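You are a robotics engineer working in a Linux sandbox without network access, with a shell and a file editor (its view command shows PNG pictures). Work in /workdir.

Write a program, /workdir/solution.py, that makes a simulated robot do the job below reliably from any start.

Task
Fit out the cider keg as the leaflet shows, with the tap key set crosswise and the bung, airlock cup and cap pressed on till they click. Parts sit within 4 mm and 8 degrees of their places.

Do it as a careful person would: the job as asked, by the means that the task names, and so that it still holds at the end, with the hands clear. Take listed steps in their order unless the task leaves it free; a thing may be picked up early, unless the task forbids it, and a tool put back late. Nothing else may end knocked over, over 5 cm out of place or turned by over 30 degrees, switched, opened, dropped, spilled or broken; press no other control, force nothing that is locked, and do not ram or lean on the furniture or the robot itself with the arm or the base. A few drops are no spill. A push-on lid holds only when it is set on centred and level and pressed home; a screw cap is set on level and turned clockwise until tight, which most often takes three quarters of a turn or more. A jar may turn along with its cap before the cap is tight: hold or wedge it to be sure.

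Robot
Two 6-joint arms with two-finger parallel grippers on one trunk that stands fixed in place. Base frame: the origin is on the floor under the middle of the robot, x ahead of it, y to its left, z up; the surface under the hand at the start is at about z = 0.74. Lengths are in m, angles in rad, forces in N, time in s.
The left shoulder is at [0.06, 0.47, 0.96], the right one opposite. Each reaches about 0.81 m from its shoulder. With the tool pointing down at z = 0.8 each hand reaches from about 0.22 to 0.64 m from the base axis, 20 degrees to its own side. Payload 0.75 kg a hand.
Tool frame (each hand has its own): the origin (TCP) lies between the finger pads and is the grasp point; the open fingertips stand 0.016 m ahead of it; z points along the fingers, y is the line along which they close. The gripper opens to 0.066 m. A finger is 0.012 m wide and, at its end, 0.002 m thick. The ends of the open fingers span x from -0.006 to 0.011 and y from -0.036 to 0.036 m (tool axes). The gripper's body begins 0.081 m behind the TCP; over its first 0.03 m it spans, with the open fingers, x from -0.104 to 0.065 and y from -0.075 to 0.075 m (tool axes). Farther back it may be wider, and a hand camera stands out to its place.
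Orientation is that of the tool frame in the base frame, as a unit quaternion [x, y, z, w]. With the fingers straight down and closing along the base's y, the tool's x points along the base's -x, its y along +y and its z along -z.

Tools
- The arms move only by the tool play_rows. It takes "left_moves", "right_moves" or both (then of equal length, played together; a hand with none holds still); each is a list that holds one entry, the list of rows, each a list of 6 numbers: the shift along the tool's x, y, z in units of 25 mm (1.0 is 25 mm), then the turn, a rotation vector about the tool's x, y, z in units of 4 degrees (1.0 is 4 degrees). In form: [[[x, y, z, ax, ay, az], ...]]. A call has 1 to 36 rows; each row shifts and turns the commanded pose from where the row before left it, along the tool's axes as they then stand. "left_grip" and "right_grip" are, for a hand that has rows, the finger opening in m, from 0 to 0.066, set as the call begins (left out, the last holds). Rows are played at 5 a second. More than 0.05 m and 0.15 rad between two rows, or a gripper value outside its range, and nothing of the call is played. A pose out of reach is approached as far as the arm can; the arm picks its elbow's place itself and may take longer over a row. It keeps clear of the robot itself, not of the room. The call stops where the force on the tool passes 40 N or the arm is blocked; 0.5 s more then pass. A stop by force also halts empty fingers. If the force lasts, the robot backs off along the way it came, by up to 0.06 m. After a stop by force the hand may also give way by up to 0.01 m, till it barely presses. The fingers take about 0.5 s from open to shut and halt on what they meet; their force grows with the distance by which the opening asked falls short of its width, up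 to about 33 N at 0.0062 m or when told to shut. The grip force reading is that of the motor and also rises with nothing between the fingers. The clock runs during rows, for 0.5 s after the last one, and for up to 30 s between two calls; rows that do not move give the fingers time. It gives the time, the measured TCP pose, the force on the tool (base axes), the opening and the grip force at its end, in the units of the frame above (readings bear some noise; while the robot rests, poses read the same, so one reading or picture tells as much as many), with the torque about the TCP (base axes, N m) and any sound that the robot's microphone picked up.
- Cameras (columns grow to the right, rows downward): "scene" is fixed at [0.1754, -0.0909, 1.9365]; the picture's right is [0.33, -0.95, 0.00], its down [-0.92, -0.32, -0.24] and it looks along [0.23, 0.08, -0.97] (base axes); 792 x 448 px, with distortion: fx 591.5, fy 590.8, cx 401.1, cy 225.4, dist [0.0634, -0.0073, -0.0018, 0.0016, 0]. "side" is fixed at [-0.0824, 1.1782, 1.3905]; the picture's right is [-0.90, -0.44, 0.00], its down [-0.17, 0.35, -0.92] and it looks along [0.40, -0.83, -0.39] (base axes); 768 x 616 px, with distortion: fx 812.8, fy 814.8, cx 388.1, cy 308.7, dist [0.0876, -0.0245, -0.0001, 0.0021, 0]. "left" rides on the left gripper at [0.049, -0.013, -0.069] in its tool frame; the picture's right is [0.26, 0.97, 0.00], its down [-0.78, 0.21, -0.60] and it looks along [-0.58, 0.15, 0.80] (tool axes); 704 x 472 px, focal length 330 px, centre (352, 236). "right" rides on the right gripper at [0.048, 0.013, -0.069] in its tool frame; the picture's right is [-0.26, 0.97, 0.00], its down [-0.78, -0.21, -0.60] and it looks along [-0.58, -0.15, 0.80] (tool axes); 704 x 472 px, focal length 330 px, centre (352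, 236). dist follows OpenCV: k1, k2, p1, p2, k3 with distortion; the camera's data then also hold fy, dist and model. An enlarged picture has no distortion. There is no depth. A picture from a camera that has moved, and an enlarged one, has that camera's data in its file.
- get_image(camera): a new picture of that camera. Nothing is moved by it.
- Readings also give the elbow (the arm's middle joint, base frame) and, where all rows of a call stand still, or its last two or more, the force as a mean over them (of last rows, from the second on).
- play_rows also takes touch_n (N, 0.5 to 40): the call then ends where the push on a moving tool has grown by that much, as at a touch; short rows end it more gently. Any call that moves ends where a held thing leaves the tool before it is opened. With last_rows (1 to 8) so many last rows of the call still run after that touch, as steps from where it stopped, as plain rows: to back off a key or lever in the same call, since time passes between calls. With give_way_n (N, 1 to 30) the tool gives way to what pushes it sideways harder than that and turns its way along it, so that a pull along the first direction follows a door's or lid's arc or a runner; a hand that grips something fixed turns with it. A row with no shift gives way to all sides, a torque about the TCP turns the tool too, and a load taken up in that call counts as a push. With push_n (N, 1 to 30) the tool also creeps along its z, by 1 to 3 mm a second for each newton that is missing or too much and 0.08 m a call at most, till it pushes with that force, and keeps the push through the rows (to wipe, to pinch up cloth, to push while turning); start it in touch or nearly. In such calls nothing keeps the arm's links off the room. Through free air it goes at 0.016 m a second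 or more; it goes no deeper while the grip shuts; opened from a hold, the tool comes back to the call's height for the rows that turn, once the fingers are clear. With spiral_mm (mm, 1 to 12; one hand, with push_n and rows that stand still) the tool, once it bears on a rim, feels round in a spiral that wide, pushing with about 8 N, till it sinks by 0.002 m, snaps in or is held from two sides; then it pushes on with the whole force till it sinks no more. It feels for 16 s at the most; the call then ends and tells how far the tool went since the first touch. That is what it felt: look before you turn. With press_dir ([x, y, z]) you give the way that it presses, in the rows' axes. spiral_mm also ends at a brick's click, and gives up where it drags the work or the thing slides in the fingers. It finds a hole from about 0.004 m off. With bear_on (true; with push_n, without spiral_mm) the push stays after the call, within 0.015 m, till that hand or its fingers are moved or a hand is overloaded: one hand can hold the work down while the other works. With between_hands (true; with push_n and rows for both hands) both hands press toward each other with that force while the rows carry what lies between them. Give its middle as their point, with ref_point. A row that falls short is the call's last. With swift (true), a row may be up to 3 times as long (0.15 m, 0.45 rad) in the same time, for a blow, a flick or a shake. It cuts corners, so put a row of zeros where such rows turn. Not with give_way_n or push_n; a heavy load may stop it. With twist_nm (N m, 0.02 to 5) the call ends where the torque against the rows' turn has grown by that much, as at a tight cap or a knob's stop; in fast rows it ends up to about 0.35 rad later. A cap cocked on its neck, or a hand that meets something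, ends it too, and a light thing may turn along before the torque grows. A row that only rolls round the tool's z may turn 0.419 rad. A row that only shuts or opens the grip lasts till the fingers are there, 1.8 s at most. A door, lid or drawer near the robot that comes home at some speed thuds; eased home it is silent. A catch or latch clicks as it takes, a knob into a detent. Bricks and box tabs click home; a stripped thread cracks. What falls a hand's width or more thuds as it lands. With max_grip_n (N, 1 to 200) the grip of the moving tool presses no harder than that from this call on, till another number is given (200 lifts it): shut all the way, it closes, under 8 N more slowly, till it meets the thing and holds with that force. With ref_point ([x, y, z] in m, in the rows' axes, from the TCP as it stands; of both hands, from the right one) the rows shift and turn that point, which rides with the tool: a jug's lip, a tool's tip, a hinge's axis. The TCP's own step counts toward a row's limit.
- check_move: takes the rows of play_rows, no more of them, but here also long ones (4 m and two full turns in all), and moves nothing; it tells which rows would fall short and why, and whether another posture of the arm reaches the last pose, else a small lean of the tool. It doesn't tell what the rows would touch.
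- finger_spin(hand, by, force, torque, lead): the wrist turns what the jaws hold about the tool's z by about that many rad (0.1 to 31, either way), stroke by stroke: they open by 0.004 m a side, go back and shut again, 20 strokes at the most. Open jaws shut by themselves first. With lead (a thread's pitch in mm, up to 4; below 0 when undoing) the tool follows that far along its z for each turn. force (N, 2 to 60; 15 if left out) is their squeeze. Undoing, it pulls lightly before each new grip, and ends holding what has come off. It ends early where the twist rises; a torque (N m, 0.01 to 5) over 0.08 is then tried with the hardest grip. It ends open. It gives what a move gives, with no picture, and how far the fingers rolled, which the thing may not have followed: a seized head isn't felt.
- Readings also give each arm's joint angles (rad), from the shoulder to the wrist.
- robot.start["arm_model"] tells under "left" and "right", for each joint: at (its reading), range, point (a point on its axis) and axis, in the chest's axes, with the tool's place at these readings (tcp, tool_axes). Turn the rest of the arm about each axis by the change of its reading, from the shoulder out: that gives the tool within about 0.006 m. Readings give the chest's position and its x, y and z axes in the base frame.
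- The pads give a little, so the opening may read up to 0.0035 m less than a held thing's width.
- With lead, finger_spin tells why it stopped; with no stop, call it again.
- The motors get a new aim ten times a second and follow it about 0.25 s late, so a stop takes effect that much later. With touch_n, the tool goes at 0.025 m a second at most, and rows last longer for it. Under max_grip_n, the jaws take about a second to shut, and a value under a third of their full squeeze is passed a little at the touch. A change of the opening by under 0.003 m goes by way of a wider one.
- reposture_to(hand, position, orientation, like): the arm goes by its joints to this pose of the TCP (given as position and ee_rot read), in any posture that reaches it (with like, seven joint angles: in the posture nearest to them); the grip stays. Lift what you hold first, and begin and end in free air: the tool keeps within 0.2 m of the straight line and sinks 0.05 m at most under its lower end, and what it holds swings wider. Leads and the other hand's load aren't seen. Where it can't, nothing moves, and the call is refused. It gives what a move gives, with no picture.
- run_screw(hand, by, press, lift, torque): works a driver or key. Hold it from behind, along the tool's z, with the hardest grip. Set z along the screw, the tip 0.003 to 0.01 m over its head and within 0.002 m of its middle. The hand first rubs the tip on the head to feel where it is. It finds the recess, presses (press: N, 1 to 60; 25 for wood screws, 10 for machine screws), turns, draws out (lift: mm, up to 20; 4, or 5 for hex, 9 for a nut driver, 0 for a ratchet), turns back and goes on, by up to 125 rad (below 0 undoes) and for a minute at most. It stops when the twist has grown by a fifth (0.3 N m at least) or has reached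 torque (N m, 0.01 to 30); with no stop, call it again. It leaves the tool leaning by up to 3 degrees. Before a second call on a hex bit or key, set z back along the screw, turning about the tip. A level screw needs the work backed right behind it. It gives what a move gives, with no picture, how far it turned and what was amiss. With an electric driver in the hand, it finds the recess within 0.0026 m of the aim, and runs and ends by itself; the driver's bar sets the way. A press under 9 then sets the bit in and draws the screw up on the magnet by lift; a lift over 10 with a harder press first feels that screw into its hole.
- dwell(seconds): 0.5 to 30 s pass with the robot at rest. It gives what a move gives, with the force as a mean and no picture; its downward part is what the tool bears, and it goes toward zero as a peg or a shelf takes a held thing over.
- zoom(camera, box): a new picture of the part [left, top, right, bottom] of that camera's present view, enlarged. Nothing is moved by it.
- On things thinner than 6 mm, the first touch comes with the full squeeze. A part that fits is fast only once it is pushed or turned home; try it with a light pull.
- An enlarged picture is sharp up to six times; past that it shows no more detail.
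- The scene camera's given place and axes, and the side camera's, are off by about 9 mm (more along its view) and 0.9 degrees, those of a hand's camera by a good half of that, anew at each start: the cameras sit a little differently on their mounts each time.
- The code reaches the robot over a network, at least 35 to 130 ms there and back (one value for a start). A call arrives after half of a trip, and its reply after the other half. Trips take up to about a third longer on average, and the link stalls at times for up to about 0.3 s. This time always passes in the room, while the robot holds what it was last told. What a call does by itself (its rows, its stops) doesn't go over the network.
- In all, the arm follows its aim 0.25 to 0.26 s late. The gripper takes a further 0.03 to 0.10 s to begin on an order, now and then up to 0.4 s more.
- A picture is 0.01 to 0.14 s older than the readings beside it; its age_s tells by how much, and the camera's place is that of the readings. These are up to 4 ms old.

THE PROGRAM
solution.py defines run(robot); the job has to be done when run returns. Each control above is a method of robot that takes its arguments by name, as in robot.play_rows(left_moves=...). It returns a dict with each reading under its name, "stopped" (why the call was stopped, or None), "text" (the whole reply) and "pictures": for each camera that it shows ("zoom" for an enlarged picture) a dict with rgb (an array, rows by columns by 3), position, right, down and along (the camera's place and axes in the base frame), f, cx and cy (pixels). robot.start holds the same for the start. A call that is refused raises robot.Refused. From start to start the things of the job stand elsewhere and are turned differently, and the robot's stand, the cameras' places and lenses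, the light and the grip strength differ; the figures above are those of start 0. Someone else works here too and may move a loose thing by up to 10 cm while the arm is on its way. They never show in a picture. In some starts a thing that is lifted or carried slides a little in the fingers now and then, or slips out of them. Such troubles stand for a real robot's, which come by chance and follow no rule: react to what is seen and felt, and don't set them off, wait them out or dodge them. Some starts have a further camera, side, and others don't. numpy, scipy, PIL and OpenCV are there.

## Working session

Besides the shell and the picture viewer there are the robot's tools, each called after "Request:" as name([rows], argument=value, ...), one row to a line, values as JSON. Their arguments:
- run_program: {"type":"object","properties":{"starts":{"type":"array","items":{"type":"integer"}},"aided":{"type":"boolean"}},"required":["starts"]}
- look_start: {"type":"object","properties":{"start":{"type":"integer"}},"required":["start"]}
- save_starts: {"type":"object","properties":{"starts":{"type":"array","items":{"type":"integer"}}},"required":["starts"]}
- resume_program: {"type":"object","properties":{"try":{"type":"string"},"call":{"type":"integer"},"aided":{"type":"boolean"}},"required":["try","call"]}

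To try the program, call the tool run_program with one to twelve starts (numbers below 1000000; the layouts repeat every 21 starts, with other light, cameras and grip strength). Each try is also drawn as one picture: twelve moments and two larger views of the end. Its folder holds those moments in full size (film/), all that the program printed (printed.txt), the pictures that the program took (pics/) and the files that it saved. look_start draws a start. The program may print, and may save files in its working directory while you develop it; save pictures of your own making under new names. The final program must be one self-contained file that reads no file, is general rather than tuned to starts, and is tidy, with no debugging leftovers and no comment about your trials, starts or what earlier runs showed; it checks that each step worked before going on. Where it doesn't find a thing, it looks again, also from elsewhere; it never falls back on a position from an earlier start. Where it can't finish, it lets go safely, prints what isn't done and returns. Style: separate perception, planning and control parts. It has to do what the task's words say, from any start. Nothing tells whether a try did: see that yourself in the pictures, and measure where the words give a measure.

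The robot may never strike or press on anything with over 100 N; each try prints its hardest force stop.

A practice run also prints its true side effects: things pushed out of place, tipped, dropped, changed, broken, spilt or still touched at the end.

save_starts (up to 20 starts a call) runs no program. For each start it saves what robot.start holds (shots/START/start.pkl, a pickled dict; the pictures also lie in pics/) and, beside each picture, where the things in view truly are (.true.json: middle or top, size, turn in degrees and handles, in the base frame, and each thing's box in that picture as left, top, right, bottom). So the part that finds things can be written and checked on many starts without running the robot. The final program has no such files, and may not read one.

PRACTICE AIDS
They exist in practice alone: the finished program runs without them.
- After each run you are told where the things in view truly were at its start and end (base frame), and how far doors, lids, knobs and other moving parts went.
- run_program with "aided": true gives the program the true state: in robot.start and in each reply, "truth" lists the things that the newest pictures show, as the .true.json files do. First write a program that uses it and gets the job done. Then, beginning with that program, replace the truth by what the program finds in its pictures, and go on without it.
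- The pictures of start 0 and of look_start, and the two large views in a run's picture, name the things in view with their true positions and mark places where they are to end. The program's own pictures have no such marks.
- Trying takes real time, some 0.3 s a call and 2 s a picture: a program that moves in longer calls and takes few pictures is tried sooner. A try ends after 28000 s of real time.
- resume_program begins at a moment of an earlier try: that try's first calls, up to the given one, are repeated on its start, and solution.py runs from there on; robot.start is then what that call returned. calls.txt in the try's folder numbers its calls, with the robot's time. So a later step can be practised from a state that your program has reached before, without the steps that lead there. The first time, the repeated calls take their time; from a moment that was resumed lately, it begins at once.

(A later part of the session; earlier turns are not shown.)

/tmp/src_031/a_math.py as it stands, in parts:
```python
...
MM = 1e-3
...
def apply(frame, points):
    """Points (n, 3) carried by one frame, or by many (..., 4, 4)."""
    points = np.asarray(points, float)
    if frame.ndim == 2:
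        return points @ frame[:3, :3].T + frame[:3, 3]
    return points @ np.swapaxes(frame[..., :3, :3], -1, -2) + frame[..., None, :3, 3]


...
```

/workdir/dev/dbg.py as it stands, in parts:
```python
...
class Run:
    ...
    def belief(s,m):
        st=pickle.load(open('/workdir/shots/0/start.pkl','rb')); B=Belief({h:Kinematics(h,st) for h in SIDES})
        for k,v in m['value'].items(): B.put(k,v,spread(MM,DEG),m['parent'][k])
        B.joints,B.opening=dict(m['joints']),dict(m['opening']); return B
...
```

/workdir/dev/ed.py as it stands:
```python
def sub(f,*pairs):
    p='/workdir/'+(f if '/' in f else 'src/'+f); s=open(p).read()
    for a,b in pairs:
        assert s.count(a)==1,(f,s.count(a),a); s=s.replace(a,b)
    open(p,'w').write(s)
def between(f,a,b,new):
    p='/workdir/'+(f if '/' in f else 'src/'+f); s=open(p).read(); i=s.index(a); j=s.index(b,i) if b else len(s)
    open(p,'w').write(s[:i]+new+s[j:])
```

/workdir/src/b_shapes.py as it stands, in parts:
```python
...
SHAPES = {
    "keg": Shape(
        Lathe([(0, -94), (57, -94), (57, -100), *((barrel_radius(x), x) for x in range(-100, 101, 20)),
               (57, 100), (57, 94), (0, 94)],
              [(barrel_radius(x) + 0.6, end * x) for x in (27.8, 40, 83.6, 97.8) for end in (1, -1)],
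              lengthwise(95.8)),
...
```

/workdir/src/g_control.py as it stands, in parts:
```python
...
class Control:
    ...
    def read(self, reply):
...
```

Request:
run_program(starts=[1,8,21,23,24,26,28,31,34,38,41,43])

```text
start 1: the program ran to its end; ended at 13 s after 9 calls; force stops 0; side effects: none; picture: runs/037_start1/film.png
truly, at the start (base frame, m): oak keg middle [0.389, 0.052, 0.831], turned -133.0 degrees; tap key middle [0.619, 0.217, 0.811], turned -115.0 degrees; dial thermometer middle [0.656, 0.155, 0.778], turned 153.0 degrees; airlock bell middle [0.573, -0.348, 0.763], turned 146.0 degrees; bored bung middle [0.393, 0.358, 0.755], turned 50.0 degrees; airlock cup middle [0.626, 0.025, 0.779], turned -132.0 degrees; airlock cap middle [0.457, -0.339, 0.753], turned -56.0 degrees; low fitting block middle [0.54, -0.2, 0.754], turned -90.0 degrees
truly, at the end (base frame, m): oak keg middle [0.389, 0.052, 0.831], turned -133.0 degrees; tap key middle [0.619, 0.217, 0.811], turned -115.0 degrees; dial thermometer middle [0.656, 0.155, 0.778], turned 153.0 degrees; airlock bell middle [0.573, -0.348, 0.763], turned 146.0 degrees; bored bung middle [0.393, 0.358, 0.755], turned 50.0 degrees; airlock cup middle [0.626, 0.025, 0.779], turned -132.0 degrees; airlock cap middle [0.457, -0.339, 0.753], turned -56.0 degrees
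f.frame[:3, 2], 0.02) / self.focal
           ~~~^^^^^^^^^^^^^^^^^^^^^^^^^^^^^^^^^^^^^^^^^^^^^^
ValueError: The truth value of an array with more than one element is ambiguous. Use a.any() or a.all()

#9 Not finished (The truth value of an array with more than one element is ambiguous. Use a.any() or a.all()): the key is not fitted; the thermometer is not fitted; the bung is not fitted; the cup is not fitted; the bell is not fitted; the cap is not fitted
real 11 s cpu 3 s calls 9 pics 5

start 8: the program ran to its end; ended at 14 s after 9 calls; force stops 0; side effects: none; picture: runs/037_start8/film.png
truly, at the start (base frame, m): oak keg middle [0.543, -0.035, 0.831], turned -66.0 degrees; tap key middle [0.535, 0.296, 0.811], turned -80.0 degrees; dial thermometer middle [0.461, 0.334, 0.778], turned 132.0 degrees; airlock bell middle [0.517, -0.291, 0.763], turned -22.0 degrees; bored bung middle [0.293, 0.251, 0.755], turned -171.0 degrees; airlock cup middle [0.343, -0.269, 0.779], turned 78.0 degrees; airlock cap middle [0.411, -0.258, 0.753], turned 58.0 degrees; tall fitting block middle [0.529, 0.329, 0.776], turned -80.0 degrees; low fitting block middle [0.59, -0.25, 0.754], turned -90.0 degrees
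truly, at the end (base frame, m): oak keg middle [0.543, -0.035, 0.831], turned -66.0 degrees; tap key middle [0.535, 0.296, 0.811], turned -80.0 degrees; dial thermometer middle [0.461, 0.334, 0.778], turned 132.0 degrees; airlock bell middle [0.517, -0.291, 0.763], turned -22.0 degrees; bored bung middle [0.293, 0.251, 0.755], turned -171.0 degrees; airlock cup middle [0.343, -0.269, 0.779], turned 78.0 degrees; airlock cap middle [0.411, -0.258, 0.753], turned 58.0 degrees
f.frame[:3, 2], 0.02) / self.focal
           ~~~^^^^^^^^^^^^^^^^^^^^^^^^^^^^^^^^^^^^^^^^^^^^^^
ValueError: The truth value of an array with more than one element is ambiguous. Use a.any() or a.all()

#9 Not finished (The truth value of an array with more than one element is ambiguous. Use a.any() or a.all()): the key is not fitted; the thermometer is not fitted; the bung is not fitted; the cup is not fitted; the bell is not fitted; the cap is not fitted
real 11 s cpu 2 s calls 9 pics 5

start 21: the program ran to its end; ended at 14 s after 11 calls; force stops 0; side effects: none; picture: runs/037_start21/film.png
truly, at the start (base frame, m): oak keg middle [0.424, 0.105, 0.831], turned -160.0 degrees; tap key middle [0.545, 0.334, 0.811], turned -112.0 degrees; dial thermometer middle [0.291, 0.416, 0.778], turned -178.0 degrees; airlock bell middle [0.446, -0.281, 0.763], turned 42.0 degrees; bored bung middle [0.403, 0.336, 0.755], turned -109.0 degrees; airlock cup middle [0.323, -0.269, 0.779], turned -42.0 degrees; airlock cap middle [0.434, -0.351, 0.753], turned -129.0 degrees; low fitting block middle [0.54, -0.2, 0.754], turned -90.0 degrees; tall fitting block middle [0.557, 0.364, 0.776], turned -112.0 degrees
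truly, at the end (base frame, m): oak keg middle [0.424, 0.105, 0.831], turned -160.0 degrees; tap key middle [0.545, 0.334, 0.811], turned -112.0 degrees; dial thermometer middle [0.291, 0.416, 0.778], turned -178.0 degrees; airlock bell middle [0.446, -0.281, 0.763], turned 42.0 degrees; bored bung middle [0.403, 0.336, 0.755], turned -109.0 degrees; airlock cup middle [0.323, -0.269, 0.779], turned -42.0 degrees; airlock cap middle [0.434, -0.351, 0.753], turned -129.0 degrees
f.frame[:3, 2], 0.02) / self.focal
           ~~~^^^^^^^^^^^^^^^^^^^^^^^^^^^^^^^^^^^^^^^^^^^^^^
ValueError: The truth value of an array with more than one element is ambiguous. Use a.any() or a.all()

#11 Not finished (The truth value of an array with more than one element is ambiguous. Use a.any() or a.all()): the key is not fitted; the thermometer is not fitted; the bung is not fitted; the cup is not fitted; the bell is not fitted; the cap is not fitted
real 14 s cpu 3 s calls 11 pics 7

start 23: the program ran to its end; ended at 14 s after 11 calls; force stops 0; side effects: none; picture: runs/037_start23/film.png
truly, at the start (base frame, m): oak keg middle [0.47, -0.101, 0.831], turned 52.0 degrees; tap key middle [0.638, 0.147, 0.811], turned -64.0 degrees; dial thermometer middle [0.476, 0.417, 0.778], turned -38.0 degrees; airlock bell middle [0.456, -0.295, 0.763], turned -92.0 degrees; bored bung middle [0.427, 0.088, 0.755], turned -91.0 degrees; airlock cup middle [0.588, -0.422, 0.779], turned 28.0 degrees; airlock cap middle [0.379, -0.354, 0.753], turned 96.0 degrees; tall fitting block middle [0.623, 0.177, 0.776], turned -64.0 degrees; low fitting block middle [0.54, -0.3, 0.754], turned -90.0 degrees
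truly, at the end (base frame, m): oak keg middle [0.47, -0.101, 0.831], turned 52.0 degrees; tap key middle [0.638, 0.147, 0.811], turned -64.0 degrees; dial thermometer middle [0.476, 0.417, 0.778], turned -38.0 degrees; airlock bell middle [0.456, -0.295, 0.763], turned -92.0 degrees; bored bung middle [0.427, 0.088, 0.755], turned -91.0 degrees; airlock cup middle [0.588, -0.422, 0.779], turned 28.0 degrees; airlock cap middle [0.379, -0.354, 0.753], turned 96.0 degrees
f.frame[:3, 2], 0.02) / self.focal
           ~~~^^^^^^^^^^^^^^^^^^^^^^^^^^^^^^^^^^^^^^^^^^^^^^
ValueError: The truth value of an array with more than one element is ambiguous. Use a.any() or a.all()

#11 Not finished (The truth value of an array with more than one element is ambiguous. Use a.any() or a.all()): the key is not fitted; the thermometer is not fitted; the bung is not fitted; the cup is not fitted; the bell is not fitted; the cap is not fitted
real 13 s cpu 3 s calls 11 pics 7

start 24: the program ran to its end; ended at 12 s after 12 calls; force stops 0; side effects: none; picture: runs/037_start24/film.png
truly, at the start (base frame, m): oak keg middle [0.382, 0.025, 0.831], turned 103.0 degrees; tap key middle [0.579, 0.273, 0.811], turned -97.0 degrees; dial thermometer middle [0.605, 0.214, 0.778], turned -75.0 degrees; airlock bell middle [0.555, -0.126, 0.763], turned 78.0 degrees; bored bung middle [0.397, 0.309, 0.755], turned -70.0 degrees; airlock cup middle [0.554, -0.074, 0.779], turned -13.0 degrees; airlock cap middle [0.54, -0.419, 0.753], turned 30.0 degrees
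truly, at the end (base frame, m): oak keg middle [0.382, 0.025, 0.831], turned 103.0 degrees; tap key middle [0.579, 0.273, 0.811], turned -97.0 degrees; dial thermometer middle [0.605, 0.214, 0.778], turned -75.0 degrees; airlock bell middle [0.555, -0.126, 0.763], turned 78.0 degrees; bored bung middle [0.397, 0.309, 0.755], turned -70.0 degrees; airlock cup middle [0.554, -0.074, 0.779], turned -13.0 degrees; airlock cap middle [0.54, -0.419, 0.753], turned 30.0 degrees
f.frame[:3, 2], 0.02) / self.focal
           ~~~^^^^^^^^^^^^^^^^^^^^^^^^^^^^^^^^^^^^^^^^^^^^^^
ValueError: The truth value of an array with more than one element is ambiguous. Use a.any() or a.all()

#12 Not finished (The truth value of an array with more than one element is ambiguous. Use a.any() or a.all()): the key is not fitted; the thermometer is not fitted; the bung is not fitted; the cup is not fitted; the bell is not fitted; the cap is not fitted
real 14 s cpu 3 s calls 12 pics 8

start 26: the program ran to its end; ended at 14 s after 10 calls; force stops 0; side effects: none; picture: runs/037_start26/film.png
truly, at the start (base frame, m): oak keg middle [0.37, -0.064, 0.831], turned 3.0 degrees; tap key middle [0.626, 0.135, 0.811], turned -93.0 degrees; dial thermometer middle [0.343, 0.226, 0.778], turned -76.0 degrees; airlock bell middle [0.501, 0.127, 0.763], turned -32.0 degrees; bored bung middle [0.473, 0.281, 0.755], turned -10.0 degrees; airlock cup middle [0.494, -0.185, 0.779], turned 8.0 degrees; airlock cap middle [0.372, -0.249, 0.753], turned 27.0 degrees; low fitting block middle [0.54, -0.3, 0.754], turned -90.0 degrees; tall fitting block middle [0.627, 0.168, 0.776], turned -93.0 degrees
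truly, at the end (base frame, m): oak keg middle [0.37, -0.064, 0.831], turned 3.0 degrees; tap key middle [0.626, 0.135, 0.811], turned -93.0 degrees; dial thermometer middle [0.343, 0.226, 0.778], turned -76.0 degrees; airlock bell middle [0.501, 0.127, 0.763], turned -32.0 degrees; bored bung middle [0.473, 0.281, 0.755], turned -10.0 degrees; airlock cup middle [0.494, -0.185, 0.779], turned 8.0 degrees; airlock cap middle [0.372, -0.249, 0.753], turned 27.0 degrees
f.frame[:3, 2], 0.02) / self.focal
           ~~~^^^^^^^^^^^^^^^^^^^^^^^^^^^^^^^^^^^^^^^^^^^^^^
ValueError: The truth value of an array with more than one element is ambiguous. Use a.any() or a.all()

#10 Not finished (The truth value of an array with more than one element is ambiguous. Use a.any() or a.all()): the key is not fitted; the thermometer is not fitted; the bung is not fitted; the cup is not fitted; the bell is not fitted; the cap is not fitted
real 12 s cpu 3 s calls 10 pics 6

start 28: the program ran to its end; ended at 14 s after 10 calls; force stops 0; side effects: none; picture: runs/037_start28/film.png
truly, at the start (base frame, m): oak keg middle [0.351, 0.017, 0.831], turned 99.0 degrees; tap key middle [0.604, 0.274, 0.811], turned -95.0 degrees; dial thermometer middle [0.624, 0.468, 0.778], turned -15.0 degrees; airlock bell middle [0.567, 0.201, 0.763], turned -171.0 degrees; bored bung middle [0.312, 0.233, 0.755], turned -143.0 degrees; airlock cup middle [0.512, 0.127, 0.779], turned 22.0 degrees; airlock cap middle [0.444, -0.27, 0.753], turned -114.0 degrees; low fitting block middle [0.54, -0.15, 0.754], turned -90.0 degrees; tall fitting block middle [0.607, 0.307, 0.776], turned -95.0 degrees; leaflet middle [0.729, -0.138, 0.873], turned -90.0 degrees
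truly, at the end (base frame, m): oak keg middle [0.351, 0.017, 0.831], turned 99.0 degrees; tap key middle [0.604, 0.274, 0.811], turned -95.0 degrees; dial thermometer middle [0.624, 0.468, 0.778], turned -15.0 degrees; airlock bell middle [0.567, 0.201, 0.763], turned -171.0 degrees; bored bung middle [0.312, 0.233, 0.755], turned -143.0 degrees; airlock cup middle [0.512, 0.127, 0.779], turned 22.0 degrees; airlock cap middle [0.444, -0.27, 0.753], turned -114.0 degrees
f.frame[:3, 2], 0.02) / self.focal
           ~~~^^^^^^^^^^^^^^^^^^^^^^^^^^^^^^^^^^^^^^^^^^^^^^
ValueError: The truth value of an array with more than one element is ambiguous. Use a.any() or a.all()

#10 Not finished (The truth value of an array with more than one element is ambiguous. Use a.any() or a.all()): the key is not fitted; the thermometer is not fitted; the bung is not fitted; the cup is not fitted; the bell is not fitted; the cap is not fitted
real 12 s cpu 3 s calls 10 pics 6

start 31: the program ran to its end; ended at 14 s after 9 calls; force stops 0; side effects: none; picture: runs/037_start31/film.png
truly, at the start (base frame, m): oak keg middle [0.563, -0.198, 0.831], turned 111.0 degrees; tap key middle [0.636, 0.114, 0.811], turned -54.0 degrees; dial thermometer middle [0.34, 0.253, 0.778], turned -49.0 degrees; airlock bell middle [0.281, -0.212, 0.763], turned -13.0 degrees; bored bung middle [0.337, 0.148, 0.755], turned 55.0 degrees; airlock cup middle [0.376, -0.217, 0.779], turned 63.0 degrees; airlock cap middle [0.299, -0.331, 0.753], turned -130.0 degrees; tall fitting block middle [0.616, 0.14, 0.776], turned -54.0 degrees; low fitting block middle [0.54, -0.4, 0.754], turned -90.0 degrees
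truly, at the end (base frame, m): oak keg middle [0.563, -0.198, 0.831], turned 111.0 degrees; tap key middle [0.636, 0.114, 0.811], turned -54.0 degrees; dial thermometer middle [0.34, 0.253, 0.778], turned -49.0 degrees; airlock bell middle [0.281, -0.212, 0.763], turned -13.0 degrees; bored bung middle [0.337, 0.148, 0.755], turned 55.0 degrees; airlock cup middle [0.376, -0.217, 0.779], turned 63.0 degrees; airlock cap middle [0.299, -0.331, 0.753], turned -130.0 degrees
f.frame[:3, 2], 0.02) / self.focal
           ~~~^^^^^^^^^^^^^^^^^^^^^^^^^^^^^^^^^^^^^^^^^^^^^^
ValueError: The truth value of an array with more than one element is ambiguous. Use a.any() or a.all()

#9 Not finished (The truth value of an array with more than one element is ambiguous. Use a.any() or a.all()): the key is not fitted; the thermometer is not fitted; the bung is not fitted; the cup is not fitted; the bell is not fitted; the cap is not fitted
real 11 s cpu 3 s calls 9 pics 5

start 34: the program ran to its end; ended at 14 s after 9 calls; force stops 0; side effects: none; picture: runs/037_start34/film.png
truly, at the start (base frame, m): oak keg middle [0.587, -0.047, 0.831], turned -87.0 degrees; tap key middle [0.633, 0.181, 0.811], turned -91.0 degrees; dial thermometer middle [0.43, 0.421, 0.778], turned -91.0 degrees; airlock bell middle [0.455, -0.353, 0.763], turned -5.0 degrees; bored bung middle [0.313, 0.032, 0.755], turned 154.0 degrees; airlock cup middle [0.466, -0.068, 0.779], turned -3.0 degrees; airlock cap middle [0.45, -0.225, 0.753], turned 49.0 degrees
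truly, at the end (base frame, m): oak keg middle [0.587, -0.047, 0.831], turned -87.0 degrees; tap key middle [0.633, 0.181, 0.811], turned -91.0 degrees; dial thermometer middle [0.43, 0.421, 0.778], turned -91.0 degrees; airlock bell middle [0.455, -0.353, 0.763], turned -5.0 degrees; bored bung middle [0.313, 0.032, 0.755], turned 154.0 degrees; airlock cup middle [0.466, -0.068, 0.779], turned -3.0 degrees; airlock cap middle [0.45, -0.225, 0.753], turned 49.0 degrees
f.frame[:3, 2], 0.02) / self.focal
           ~~~^^^^^^^^^^^^^^^^^^^^^^^^^^^^^^^^^^^^^^^^^^^^^^
ValueError: The truth value of an array with more than one element is ambiguous. Use a.any() or a.all()

#9 Not finished (The truth value of an array with more than one element is ambiguous. Use a.any() or a.all()): the key is not fitted; the thermometer is not fitted; the bung is not fitted; the cup is not fitted; the bell is not fitted; the cap is not fitted
real 12 s cpu 3 s calls 9 pics 5

start 38: the program ran to its end; ended at 14 s after 9 calls; force stops 0; side effects: none; picture: runs/037_start38/film.png
truly, at the start (base frame, m): oak keg middle [0.553, -0.054, 0.831], turned -102.0 degrees; tap key middle [0.602, 0.168, 0.811], turned -104.0 degrees; dial thermometer middle [0.548, 0.364, 0.778], turned -24.0 degrees; airlock bell middle [0.4, -0.085, 0.763], turned -156.0 degrees; bored bung middle [0.363, 0.164, 0.755], turned 159.0 degrees; airlock cup middle [0.324, -0.34, 0.779], turned 164.0 degrees; airlock cap middle [0.302, -0.199, 0.753], turned -76.0 degrees; low fitting block middle [0.54, -0.25, 0.754], turned -90.0 degrees
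truly, at the end (base frame, m): oak keg middle [0.553, -0.054, 0.831], turned -102.0 degrees; tap key middle [0.602, 0.168, 0.811], turned -104.0 degrees; dial thermometer middle [0.548, 0.364, 0.778], turned -24.0 degrees; airlock bell middle [0.4, -0.085, 0.763], turned -156.0 degrees; bored bung middle [0.363, 0.164, 0.755], turned 159.0 degrees; airlock cup middle [0.324, -0.34, 0.779], turned 164.0 degrees; airlock cap middle [0.302, -0.199, 0.753], turned -76.0 degrees
f.frame[:3, 2], 0.02) / self.focal
           ~~~^^^^^^^^^^^^^^^^^^^^^^^^^^^^^^^^^^^^^^^^^^^^^^
ValueError: The truth value of an array with more than one element is ambiguous. Use a.any() or a.all()

#9 Not finished (The truth value of an array with more than one element is ambiguous. Use a.any() or a.all()): the key is not fitted; the thermometer is not fitted; the bung is not fitted; the cup is not fitted; the bell is not fitted; the cap is not fitted
real 12 s cpu 3 s calls 9 pics 5

start 41: the program ran to its end; ended at 16 s after 14 calls; force stops 0; side effects: none; picture: runs/037_start41/film.png
truly, at the start (base frame, m): oak keg middle [0.323, -0.066, 0.831], turned 99.0 degrees; tap key middle [0.573, 0.155, 0.811], turned -104.0 degrees; dial thermometer middle [0.476, 0.46, 0.778], turned 50.0 degrees; airlock bell middle [0.459, -0.416, 0.763], turned -95.0 degrees; bored bung middle [0.447, 0.214, 0.755], turned 170.0 degrees; airlock cup middle [0.474, 0.094, 0.779], turned -160.0 degrees; airlock cap middle [0.568, -0.033, 0.753], turned 132.0 degrees; low fitting block middle [0.54, -0.25, 0.754], turned -90.0 degrees; tall fitting block middle [0.581, 0.187, 0.776], turned -104.0 degrees
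truly, at the end (base frame, m): oak keg middle [0.323, -0.066, 0.831], turned 99.0 degrees; tap key middle [0.573, 0.155, 0.811], turned -104.0 degrees; dial thermometer middle [0.476, 0.46, 0.778], turned 50.0 degrees; airlock bell middle [0.459, -0.416, 0.763], turned -95.0 degrees; bored bung middle [0.447, 0.214, 0.755], turned 170.0 degrees; airlock cup middle [0.474, 0.094, 0.779], turned -160.0 degrees; airlock cap middle [0.568, -0.033, 0.753], turned 132.0 degrees
f.frame[:3, 2], 0.02) / self.focal
           ~~~^^^^^^^^^^^^^^^^^^^^^^^^^^^^^^^^^^^^^^^^^^^^^^
ValueError: The truth value of an array with more than one element is ambiguous. Use a.any() or a.all()

#14 Not finished (The truth value of an array with more than one element is ambiguous. Use a.any() or a.all()): the key is not fitted; the thermometer is not fitted; the bung is not fitted; the cup is not fitted; the bell is not fitted; the cap is not fitted
real 16 s cpu 3 s calls 14 pics 10

start 43: the program ran to its end; ended at 14 s after 12 calls; force stops 0; side effects: none; picture: runs/037_start43/film.png
truly, at the start (base frame, m): oak keg middle [0.389, 0.052, 0.831], turned -133.0 degrees; tap key middle [0.619, 0.217, 0.811], turned -115.0 degrees; dial thermometer middle [0.656, 0.155, 0.778], turned 153.0 degrees; airlock bell middle [0.573, -0.348, 0.763], turned 146.0 degrees; bored bung middle [0.393, 0.358, 0.755], turned 50.0 degrees; airlock cup middle [0.626, 0.025, 0.779], turned -132.0 degrees; airlock cap middle [0.457, -0.339, 0.753], turned -56.0 degrees; low fitting block middle [0.54, -0.2, 0.754], turned -90.0 degrees
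truly, at the end (base frame, m): oak keg middle [0.389, 0.052, 0.831], turned -133.0 degrees; tap key middle [0.619, 0.217, 0.811], turned -115.0 degrees; dial thermometer middle [0.656, 0.155, 0.778], turned 153.0 degrees; airlock bell middle [0.573, -0.348, 0.763], turned 146.0 degrees; bored bung middle [0.393, 0.358, 0.755], turned 50.0 degrees; airlock cup middle [0.626, 0.025, 0.779], turned -132.0 degrees; airlock cap middle [0.457, -0.339, 0.753], turned -56.0 degrees
f.frame[:3, 2], 0.02) / self.focal
           ~~~^^^^^^^^^^^^^^^^^^^^^^^^^^^^^^^^^^^^^^^^^^^^^^
ValueError: The truth value of an array with more than one element is ambiguous. Use a.any() or a.all()

#12 Not finished (The truth value of an array with more than one element is ambiguous. Use a.any() or a.all()): the key is not fitted; the thermometer is not fitted; the bung is not fitted; the cup is not fitted; the bell is not fitted; the cap is not fitted
real 14 s cpu 3 s calls 12 pics 8
```

```bash
cd /workdir; tail -25 runs/037_start1/log.txt; sed -n 1,75p src/c_vision.py; sed -n 272,316p src/e_sight.py
```

```text
    self.search(view, name)
    ~~~~~~~~~~~^^^^^^^^^^^^
  File "solution.py", line 1721, in search
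    if name == "key" and self.sight.search_on(view.camera, name, "tall block", KEY_HOLES, IN_HOLE):
                         ~~~~~~~~~~~~~~~~~~~~^^^^^^^^^^^^^^^^^^^^^^^^^^^^^^^^^^^^^^^^^^^^^^^^^^^^^
  File "solution.py", line 1006, in search_on
    view, scores = self.view(camera, apply(self.belief[base] @ frames, SHAPES[name].middle).mean(0), 70 * MM), []
                   ~~~~~~~~~^^^^^^^^^^^^^^^^^^^^^^^^^^^^^^^^^^^^^^^^^^^^^^^^^^^^^^^^^^^^^^^^^^^^^^^^^^^^^^^^^
  File "solution.py", line 2154, in new
    out = old(self, *a, **k)
  File "solution.py", line 874, in view
    half = half * np.clip(half_width / lens.pixel_size(point) / half.min(), 1 / 6, 1)
                                       ~~~~~~~~~~~~~~~^^^^^^^
  File "solution.py", line 448, in pixel_size
    return max((point - self.eye) @ self.frame[:3, 2], 0.02) / self.focal
           ~~~^^^^^^^^^^^^^^^^^^^^^^^^^^^^^^^^^^^^^^^^^^^^^^
ValueError: The truth value of an array with more than one element is ambiguous. Use a.any() or a.all()

#7 t=9 GIVE_UP
#7 t=9 GET_CLEAR
   #8 grip l 66 -> 66.1 F0
   #9 grip r 66 -> 66.1 F0
Not finished (The truth value of an array with more than one element is ambiguous. Use a.any() or a.all()): the key is not fitted; the thermometer is not fitted; the bung is not fitted; the cup is not fitted; the bell is not fitted; the cap is not fitted
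#9 SETBACK the key is not fitted; the thermometer is not fitted; the bung is not fitted; the cup is not fitted; the bell is not fitted; the cap is not fitted
real 11 s cpu 3 s calls 9 pics 5


# ======================================================================================
# Perception: pictures, edge matching and pose fitting
# ======================================================================================

class View:
    """A picture without lens distortion and the pose of the camera that took it."""

    def __init__(self, rgb, frame, focal, centre):
        self.rgb, self.frame, self.focal = np.asarray(rgb, np.float32), frame, focal
        self.centre, self.size = np.array(centre, float), np.array(rgb.shape[1::-1])

    @classmethod
    def of(cls, picture):
        axes = np.array([picture["right"], picture["down"], picture["along"]]).T
        frame = pose(picture["position"], Rotation.from_matrix(axes).as_matrix())
        return cls(picture["rgb"], frame, picture["f"], (picture["cx"] - 0.5, picture["cy"] - 0.5))

    @property
    def eye(self):
        return self.frame[:3, 3]

    def at(self, frame):
        return View(self.rgb, frame, self.focal, self.centre)

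    def project(self, points):
        local = (points - self.eye) @ self.frame[:3, :3]
        return local[..., :2] / np.maximum(local[..., 2:], 1e-6) * self.focal + self.centre

    def rays(self, pixels):
        flat = (np.asarray(pixels, float) - self.centre) / self.focal
        return np.concatenate([flat, np.ones_like(flat[..., :1])], -1) @ self.frame[:3, :3].T

    def on_level(self, pixels, height):
        rays = self.rays(pixels)
        return self.eye + rays * (height - self.eye[2]) / np.minimum(rays[..., 2:], -1e-6)

    def contains(self, pixels, border=0):
        return ((pixels >= border) & (pixels <= self.size - 1 - border)).all(-1)

    def pixel_size(self, point):
        return max((point - self.eye) @ self.frame[:3, 2], 0.02) / self.focal

    def sample(self, pixels):
        return sample(self.rgb, pixels)

    def aimed(self, point, half_width, cell):
        """The picture as a camera turned to the point would have taken it, a pixel to a cell."""
        half = int(half_width / cell)
        turn = rot_between(self.frame[:3, 2], point - self.eye) @ self.frame[:3, :3]
        out = View(np.zeros((2 * half + 1, 2 * half + 1, 3)), pose(self.eye, turn),
                   np.linalg.norm(point - self.eye) / cell, (half, half))
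        pixels = self.project(self.eye + out.rays(np.indices(out.size).T))
        shrink = cell / self.pixel_size(point)
        source = cv2.GaussianBlur(self.rgb, (0, 0), 0.4 * shrink) if shrink > 1.3 else self.rgb
        out.rgb = sample(source, pixels)
        return out, self.contains(pixels, 2)


def sample(image, pixels):
    pixels = np.clip(pixels, -9, 3e4).astype(np.float32)
    return cv2.remap(image, pixels[..., 0], pixels[..., 1], cv2.INTER_LINEAR, borderMode=cv2.BORDER_REPLICATE)


RAY_STEPS = np.r_[0.8, 1.6, 2.6, np.arange(4, 30, 2.0), np.geomspace(30, 300, 24)] * MM


def hidden(points, eye, covers):
    """Which of the points lie behind one of the covers, each a (shape, pose, margin)."""
    out = np.zeros(len(points), bool)
    for shape, frame, margin in covers:
        starts, end = apply(inverse(frame), points), apply(inverse(frame), eye)
        ways, lengths = unit(end - starts), np.linalg.norm(end - starts, axis=1)
        for solid in () if shape.clear else shape.solids:
    def recognise(self, view, camera, name, spot, table):
        """The best fit of a thing near a spot, over all the ways that it can rest."""
        shape, covers = SHAPES[name], self.covers(camera, name)
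        cell = max(shape.radius / 45, 0.7 * MM)
        best = Fit(None, None, 0.0, 0), None
        for tilt, headings in RESTS[name]:
            turns = [rot_about(2, heading * DEG) @ rot_about(0, tilt * DEG) for heading in headings]
            frames = [resting(name, turn, spot) for turn in turns]
            height, sway = (5 * MM, (2 if tilt % 180 == 0 else 7) * DEG) if name in PARTS else (0.3 * MM, 0.1 * DEG)
            rest = spread((50 * MM, 50 * MM, height), (sway, sway, 10 * DEG))
            slack = rest + self.level_doubt(camera, spot)
            for _, start in scan(view, shape, frames, 0.6 * shape.radius + 10 * MM, cell, covers):
                turn = min(turns, key=lambda turn: -np.sum(turn * start[:3, :3]))
                middle = view.on_level(view.project(apply(start, shape.middle)), apply(frames[0], shape.middle)[2])
                expected = resting(name, turn, middle)
                fit = fit_pose([view], shape, expected, expected, slack, covers, 6 * cell, 4)
                inside = apply(fit.frame, filling(name))
                inside = inside[~hidden(inside, view.eye, covers) & view.contains(view.project(inside))]
                if len(inside) < 60:
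                    continue
                colours = colour_logs(view.sample(view.project(inside)[None])) - table.ground_at(spot)
                fit.score *= min(1, likeness(name, colours).mean() / 0.3) * min(1, fit.count / 40)
                fit.score *= 1 if tilt == 0 or name == "thermometer" else 0.9
                if name in MOUTHS and tilt % 180 == 0 and gapes(view, name, fit.frame) != (tilt == 180):
                    fit.score *= 0.7
                if fit.score > best[0].score:
                    best = fit, rest
        return best

    def level_doubt(self, camera, point):
        """The covariance of the table's pose at a point, as a camera sees it."""
        frame, slope = self.belief.locate(camera + " camera")
        slope = lever(point - frame[:3, 3]) @ slope
        return slope @ self.belief.covariance @ slope.T


PARTS = ["key", "thermometer", "bung", "cup", "bell", "cap"]


def least_score(name):
    return 0.36 if SHAPES[name].clear else 0.5


def heading_of(frame):
    return np.arctan2(frame[1, 0], frame[0, 0])
```

```bash
cd /workdir; grep -n "def apply" -A4 src/a_math.py; cat dev/fake.py | head -60; grep -n "apply(" src/*.py | grep -v "^src/a_" | wc -l
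```

```text
68:def apply(frame, points):
69-    """Points (n, 3) carried by one frame, or by many (..., 4, 4)."""
70-    points = np.asarray(points, float)
71-    if frame.ndim == 2:
72-        return points @ frame[:3, :3].T + frame[:3, 3]
class FakeScene:
    def __init__(s,n):
        s.D=scene_data(n); s.start=pickle.load(open(f'/workdir/shots/{n}/start.pkl','rb')); o=s.D['out']
        s.src=sorted([o['one'],*o['tiles'],*[v for k,v in o.items() if k not in('one','tiles','full')]],key=lambda p:p['f']); s.n=0
    def zoom(s,camera,box):
        s.n+=1; one=s.src[0]; H,W=one['rgb'].shape[:2]; m=W/(box[2]-box[0])
        p=dict(one,f=one['f']*m,cx=(one['cx']-box[0])*m,cy=(one['cy']-box[1])*m); out=np.zeros((H,W,3),np.float32); v=View.of(p)
        pts=v.eye+v.rays(np.indices((W,H)).T)
        for q in s.src:
            w=View.of(q); u=w.project(pts); ok=w.contains(u,-1); out[ok]=w.sample(u)[ok]
        p['rgb']=out.astype(np.uint8); return dict(pictures=dict(zoom=p))
def fake_world(n):
    R=FakeScene(n); arms={h:Kinematics(h,R.start) for h in SIDES}; B=Belief(arms)
    for h in SIDES: B.joints[h]=np.array(R.start[h+'_joint angles'])[MOVING_JOINTS]; B.opening[h]=0.066
    S=Sight(R,B)
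    for h in SIDES: B.joints[h]=np.array(R.D['r'][h+'_joint angles'])[MOVING_JOINTS]
    return R,B,S
def solved_world(n):
    import os
    R,B,S=fake_world(n); f=f'/tmp/world{n}.pkl'
    if not os.path.exists(f):
        v=S.view('scene')
        for k in ('keg','leaflet','tall block','low block','bung','cap','bell','thermometer','cup'): S.search(v,k)
        T=true_pose('keg',R.D['truth']['oak keg']); off=np.r_[(T[:3,3]-B['keg'][:3,3])[:2],0]
        pickle.dump({k:shifted(B[k],off) for k in SHAPES if k in B},open(f,'wb'))
    for k,T in pickle.load(open(f,'rb')).items():
        t=R.D['truth'].get(NAMES[k])
        if t and k!='leaflet' and t['tilt'] in (0,180): T=true_pose(k,t)
        B.put(k,T,spread(MM,DEG))
    B.put('key',inverse(B['tall block'])@true_pose('key',R.D['truth']['tap key']),spread(MM,DEG),'tall block')
    return R,B,S
def gdesc(c):
    if c.grip is None: return 'NONE'
    G=c.grip.frame; p=G[:3,3]+G[:3,:3]@PAD; pitch=np.arctan2(-G[2,0],-G[2,2])/DEG
    return '%s x%.0f z%.0f w%.0f p%.0f o%.0f c%.1f'%(c.side[0].upper(),p[0]*1e3,p[2]*1e3,c.grip.width*1e3,pitch,c.opening*1e3,c.cost)
31
```

```bash
cd /workdir; sed -n 68,76p src/a_math.py; cat dev/sim.py; python - <<'E'
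exec(open('/workdir/dev/ed.py').read())
sub('e_sight.py',('''        view, scores = self.view(camera, apply(self.belief[base] @ frames, SHAPES[name].middle).mean(0), 70 * MM), []
''','''        middle = np.mean([apply(self.belief[base] @ frame, SHAPES[name].middle) for frame in frames], 0)
        view, scores = self.view(camera, middle, 70 * MM), []
'''))
E
dev/build.sh
```

```text
def apply(frame, points):
    """Points (n, 3) carried by one frame, or by many (..., 4, 4)."""
    points = np.asarray(points, float)
    if frame.ndim == 2:
        return points @ frame[:3, :3].T + frame[:3, 3]
    return points @ np.swapaxes(frame[..., :3, :3], -1, -2) + frame[..., None, :3, 3]


def shifted(frame, by):
exec(open('/workdir/dev/dbg.py').read()); exec(open('/workdir/dev/fake.py').read())
import traceback
class Ideal(Control):
    def __init__(s,job): s.job=job; s.belief=job.belief; s.snaps=s.pops=0; s.worst=1; s.n=0
    def follow(s,side,path,pace,free=True,**k):
        s.belief.joints[side]=path[-1]-s.belief.value[side]; s.n+=1
    def push(s,*a,**k): s.snaps+=SEATS[s.job._n].clicks
    def tap(s,*a): s.snaps+=1
    def relax(s,*a): pass
    def force(s,*a): return 0
    def grip(s,side,o,*a):
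        s.belief.opening[side]=o if o>0 else (s.job._w if s.job._w else 0)-1.5*MM; return s.belief.opening[side]
class Blind(Sight):
    def __init__(s,B): s.belief=B
    def view(s,*a): return None
    def measure(s,*a): return True
    def check(s,*a): return True
    def measure_fingers(s,*a): return True
    def confirm(s,*a): return []
    def track(s,*a): return True
def simulate(n,tweak=None):
    R,B,S=solved_world(n); J=Job.__new__(Job); J.belief=B; J.planner=Planner(B); J.sight=Blind(B); J.control=Ideal(J); J.held=None; J.shoved=np.eye(4); J.taken=set(); J.doubted=set(); J.clicked=set(); J._w=0.0015; J.__dict__.update(getattr(Job,'_sim',{}))
    if tweak: tweak(B)
    row=[]; g=J.grasp
    def grasp(name,c): J._w=c.grip.width; J._n=name; row.append(name[:3]+' '+gdesc(c)); return g(name,c)
    co=J.close_on; J.survey=lambda: None; B.drop=lambda n: None
    for meth in ('shoving','key_turning'):
        def wrapped(*a,old=getattr(J.planner,meth),meth=meth):
            c=old(*a)
            if c.side: row.append('%s %s %s %.0f c%.1f'%(meth.upper(),c.side[0],(c.move[:2,3]*1e3).round(0),heading_of(c.move)/DEG,c.cost))
            return c
        setattr(J.planner,meth,wrapped)
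    def close_on(name,c,look): J._w=c.grip.width; co(name,c,look); J._w=0.0015
    J.close_on=close_on; J.grasp=grasp; t=time.time()
    try:
        for side in SIDES: J.calibrate(side)
        for name in PARTS:
            try: J.fit(name)
            except Setback as e:
                row.append('!!'+str(e)); J.held=None; B.put(name,SEATS[name].frame,SEATED,SEATS[name].base)
                for side in SIDES: B.joints[side]=B.arms[side].joints(pose((0.25,0.62*SIDES[side],1.08),leaning(0.6*SIDES[side],0)))
        J.press('bung'); J.press('cup')
        for side in SIDES: J.park(side)
    except Exception as e: row.append(traceback.format_exc()[-400:])
    print(n,'%.0fs'%(time.time()-t),' | '.join(row),flush=True); return J
if __name__=='__main__':
    for n in eval(sys.argv[1]): simulate(n)
2230 solution.py
```

Request:
run_program(starts=[8])

```text
start 8: the program ran to its end; ended at 501 s after 371 calls; force stops 0; side effects: none; picture: runs/038_start8/film.png
truly, at the start (base frame, m): oak keg middle [0.543, -0.035, 0.831], turned -66.0 degrees; tap key middle [0.535, 0.296, 0.811], turned -80.0 degrees; dial thermometer middle [0.461, 0.334, 0.778], turned 132.0 degrees; airlock bell middle [0.517, -0.291, 0.763], turned -22.0 degrees; bored bung middle [0.293, 0.251, 0.755], turned -171.0 degrees; airlock cup middle [0.343, -0.269, 0.779], turned 78.0 degrees; airlock cap middle [0.411, -0.258, 0.753], turned 58.0 degrees; tall fitting block middle [0.529, 0.329, 0.776], turned -80.0 degrees; low fitting block middle [0.59, -0.25, 0.754], turned -90.0 degrees
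truly, at the end (base frame, m): oak keg middle [0.543, -0.035, 0.831], turned -66.0 degrees; tap key middle [0.589, -0.14, 0.815], turned -156.0 degrees; dial thermometer middle [0.51, 0.037, 0.901], turned 46.0 degrees; airlock bell middle [0.533, -0.011, 0.973], turned -66.0 degrees; bored bung middle [0.532, -0.01, 0.918], turned 89.0 degrees; airlock cup middle [0.532, -0.01, 0.951], turned -178.0 degrees; airlock cap middle [0.532, -0.01, 0.99], turned -12.0 degrees
#104 Setback: the thermometer is not where it was
#156 Setback: the thermometer doesn't go in
real 410 s cpu 37 s calls 371 pics 191
```

```bash
cd /workdir; grep -n -E "t=|SETBACK|search|pop|snap" runs/038_start8/log.txt | cut -c1-150 | head -90
```

```text
1:#0 t=0 SURVEY
4:   #4 search scene keg [539.6 -37.7 831.5] tilt 0
5:   #5 search scene leaflet [828.7 -241.5 872.5] tilt 0
6:   #6 search scene tall block [532.7 329.5 776.0] tilt 0
7:   #7 search scene low block [595.0 -251.3 754.0] tilt 0
10:   #9 search scene bung [296.3 249.3 754.8] tilt 0
11:   #10 search scene cap [415.5 -259.9 754.2] tilt 0
12:   #11 search scene bell [522.5 -292.9 763.6] tilt 1
13:   #12 search scene thermometer [464.0 333.5 777.8] tilt 180
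14:   #13 search scene cup [347.8 -270.7 779.3] tilt 0
15:#13 t=9 CALIBRATE left
28:#25 t=48 CALIBRATE right
41:#37 t=74 SEARCH_BY_HAND
42:#37 t=74 FIT key
43:#37 t=74 PICK key
44:#37 t=74 TURN_KEY
46:#37 t=74 GRASP key L x15 z40 w12 p-30 o34 c12.2
61:#51 t=98 PASS_OVER key
64:#54 t=112 GRASP key R x-15 z40 w12 p40 o34 c4.1
77:#66 t=130 INSERT key o21 c2.9
109:#87 t=161 SURVEY
121:#99 t=166 FIT thermometer
122:#99 t=166 PICK thermometer
123:#99 t=166 GRASP thermometer L x0 z25 w6 p155 o28 c7.5
130:#104 SETBACK the thermometer is not where it was
131:#104 t=182 GET_CLEAR
134:#106 t=185 SURVEY
144:   #117 search scene thermometer [433.9 265.7 777.9] tilt 180
146:#118 t=191 SEARCH_BY_HAND
147:#118 t=191 FIT thermometer
148:#118 t=191 PICK thermometer
149:#118 t=191 GRASP thermometer L x0 z25 w6 p180 o28 c7.4
161:#129 t=208 PASS_OVER thermometer
164:#131 t=214 GRASP thermometer R x0 z70 w40 p45 o62 c0.4
179:#145 t=233 INSERT thermometer o62 c0.3
200:#156 SETBACK the thermometer doesn't go in
201:#156 t=251 GET_CLEAR
205:#159 t=256 SURVEY
216:#170 t=263 SEARCH_BY_HAND
217:#170 t=263 FIT thermometer
218:#170 t=263 INSERT thermometer o62 c0.2
249:#188 t=289 SURVEY
261:#200 t=295 FIT bung
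262:#200 t=295 PICK bung
263:#200 t=295 GRASP bung L x0 z30 w36 p40 o58 c0.6
276:#212 t=314 INSERT bung o58 c0.3
294:   #222 TEXT heard: snap
302:#226 t=335 SURVEY
313:#237 t=341 FIT cup
314:#237 t=341 PICK cup
315:#237 t=341 GRASP cup R x0 z58 w36 p40 o58 c0.5
328:#249 t=360 INSERT cup o58 c0.1
364:#265 t=380 TAP cup
385:   #276 TEXT heard: snap
388:#277 t=394 SURVEY
398:#287 t=400 FIT bell
399:#287 t=400 PICK bell
400:#287 t=400 GRASP bell R x0 z41 w22 p45 o44 c0.8
412:#298 t=417 INSERT bell o44 c0.4
446:#313 t=436 SURVEY
456:#323 t=442 FIT cap
457:#323 t=442 PICK cap
458:#323 t=442 GRASP cap R x0 z17 w42 p45 o64 c0.7
470:#334 t=460 INSERT cap o64 c0.1
508:#351 t=480 TAP cap
529:   #362 TEXT heard: snap
532:#363 t=494 SURVEY
```

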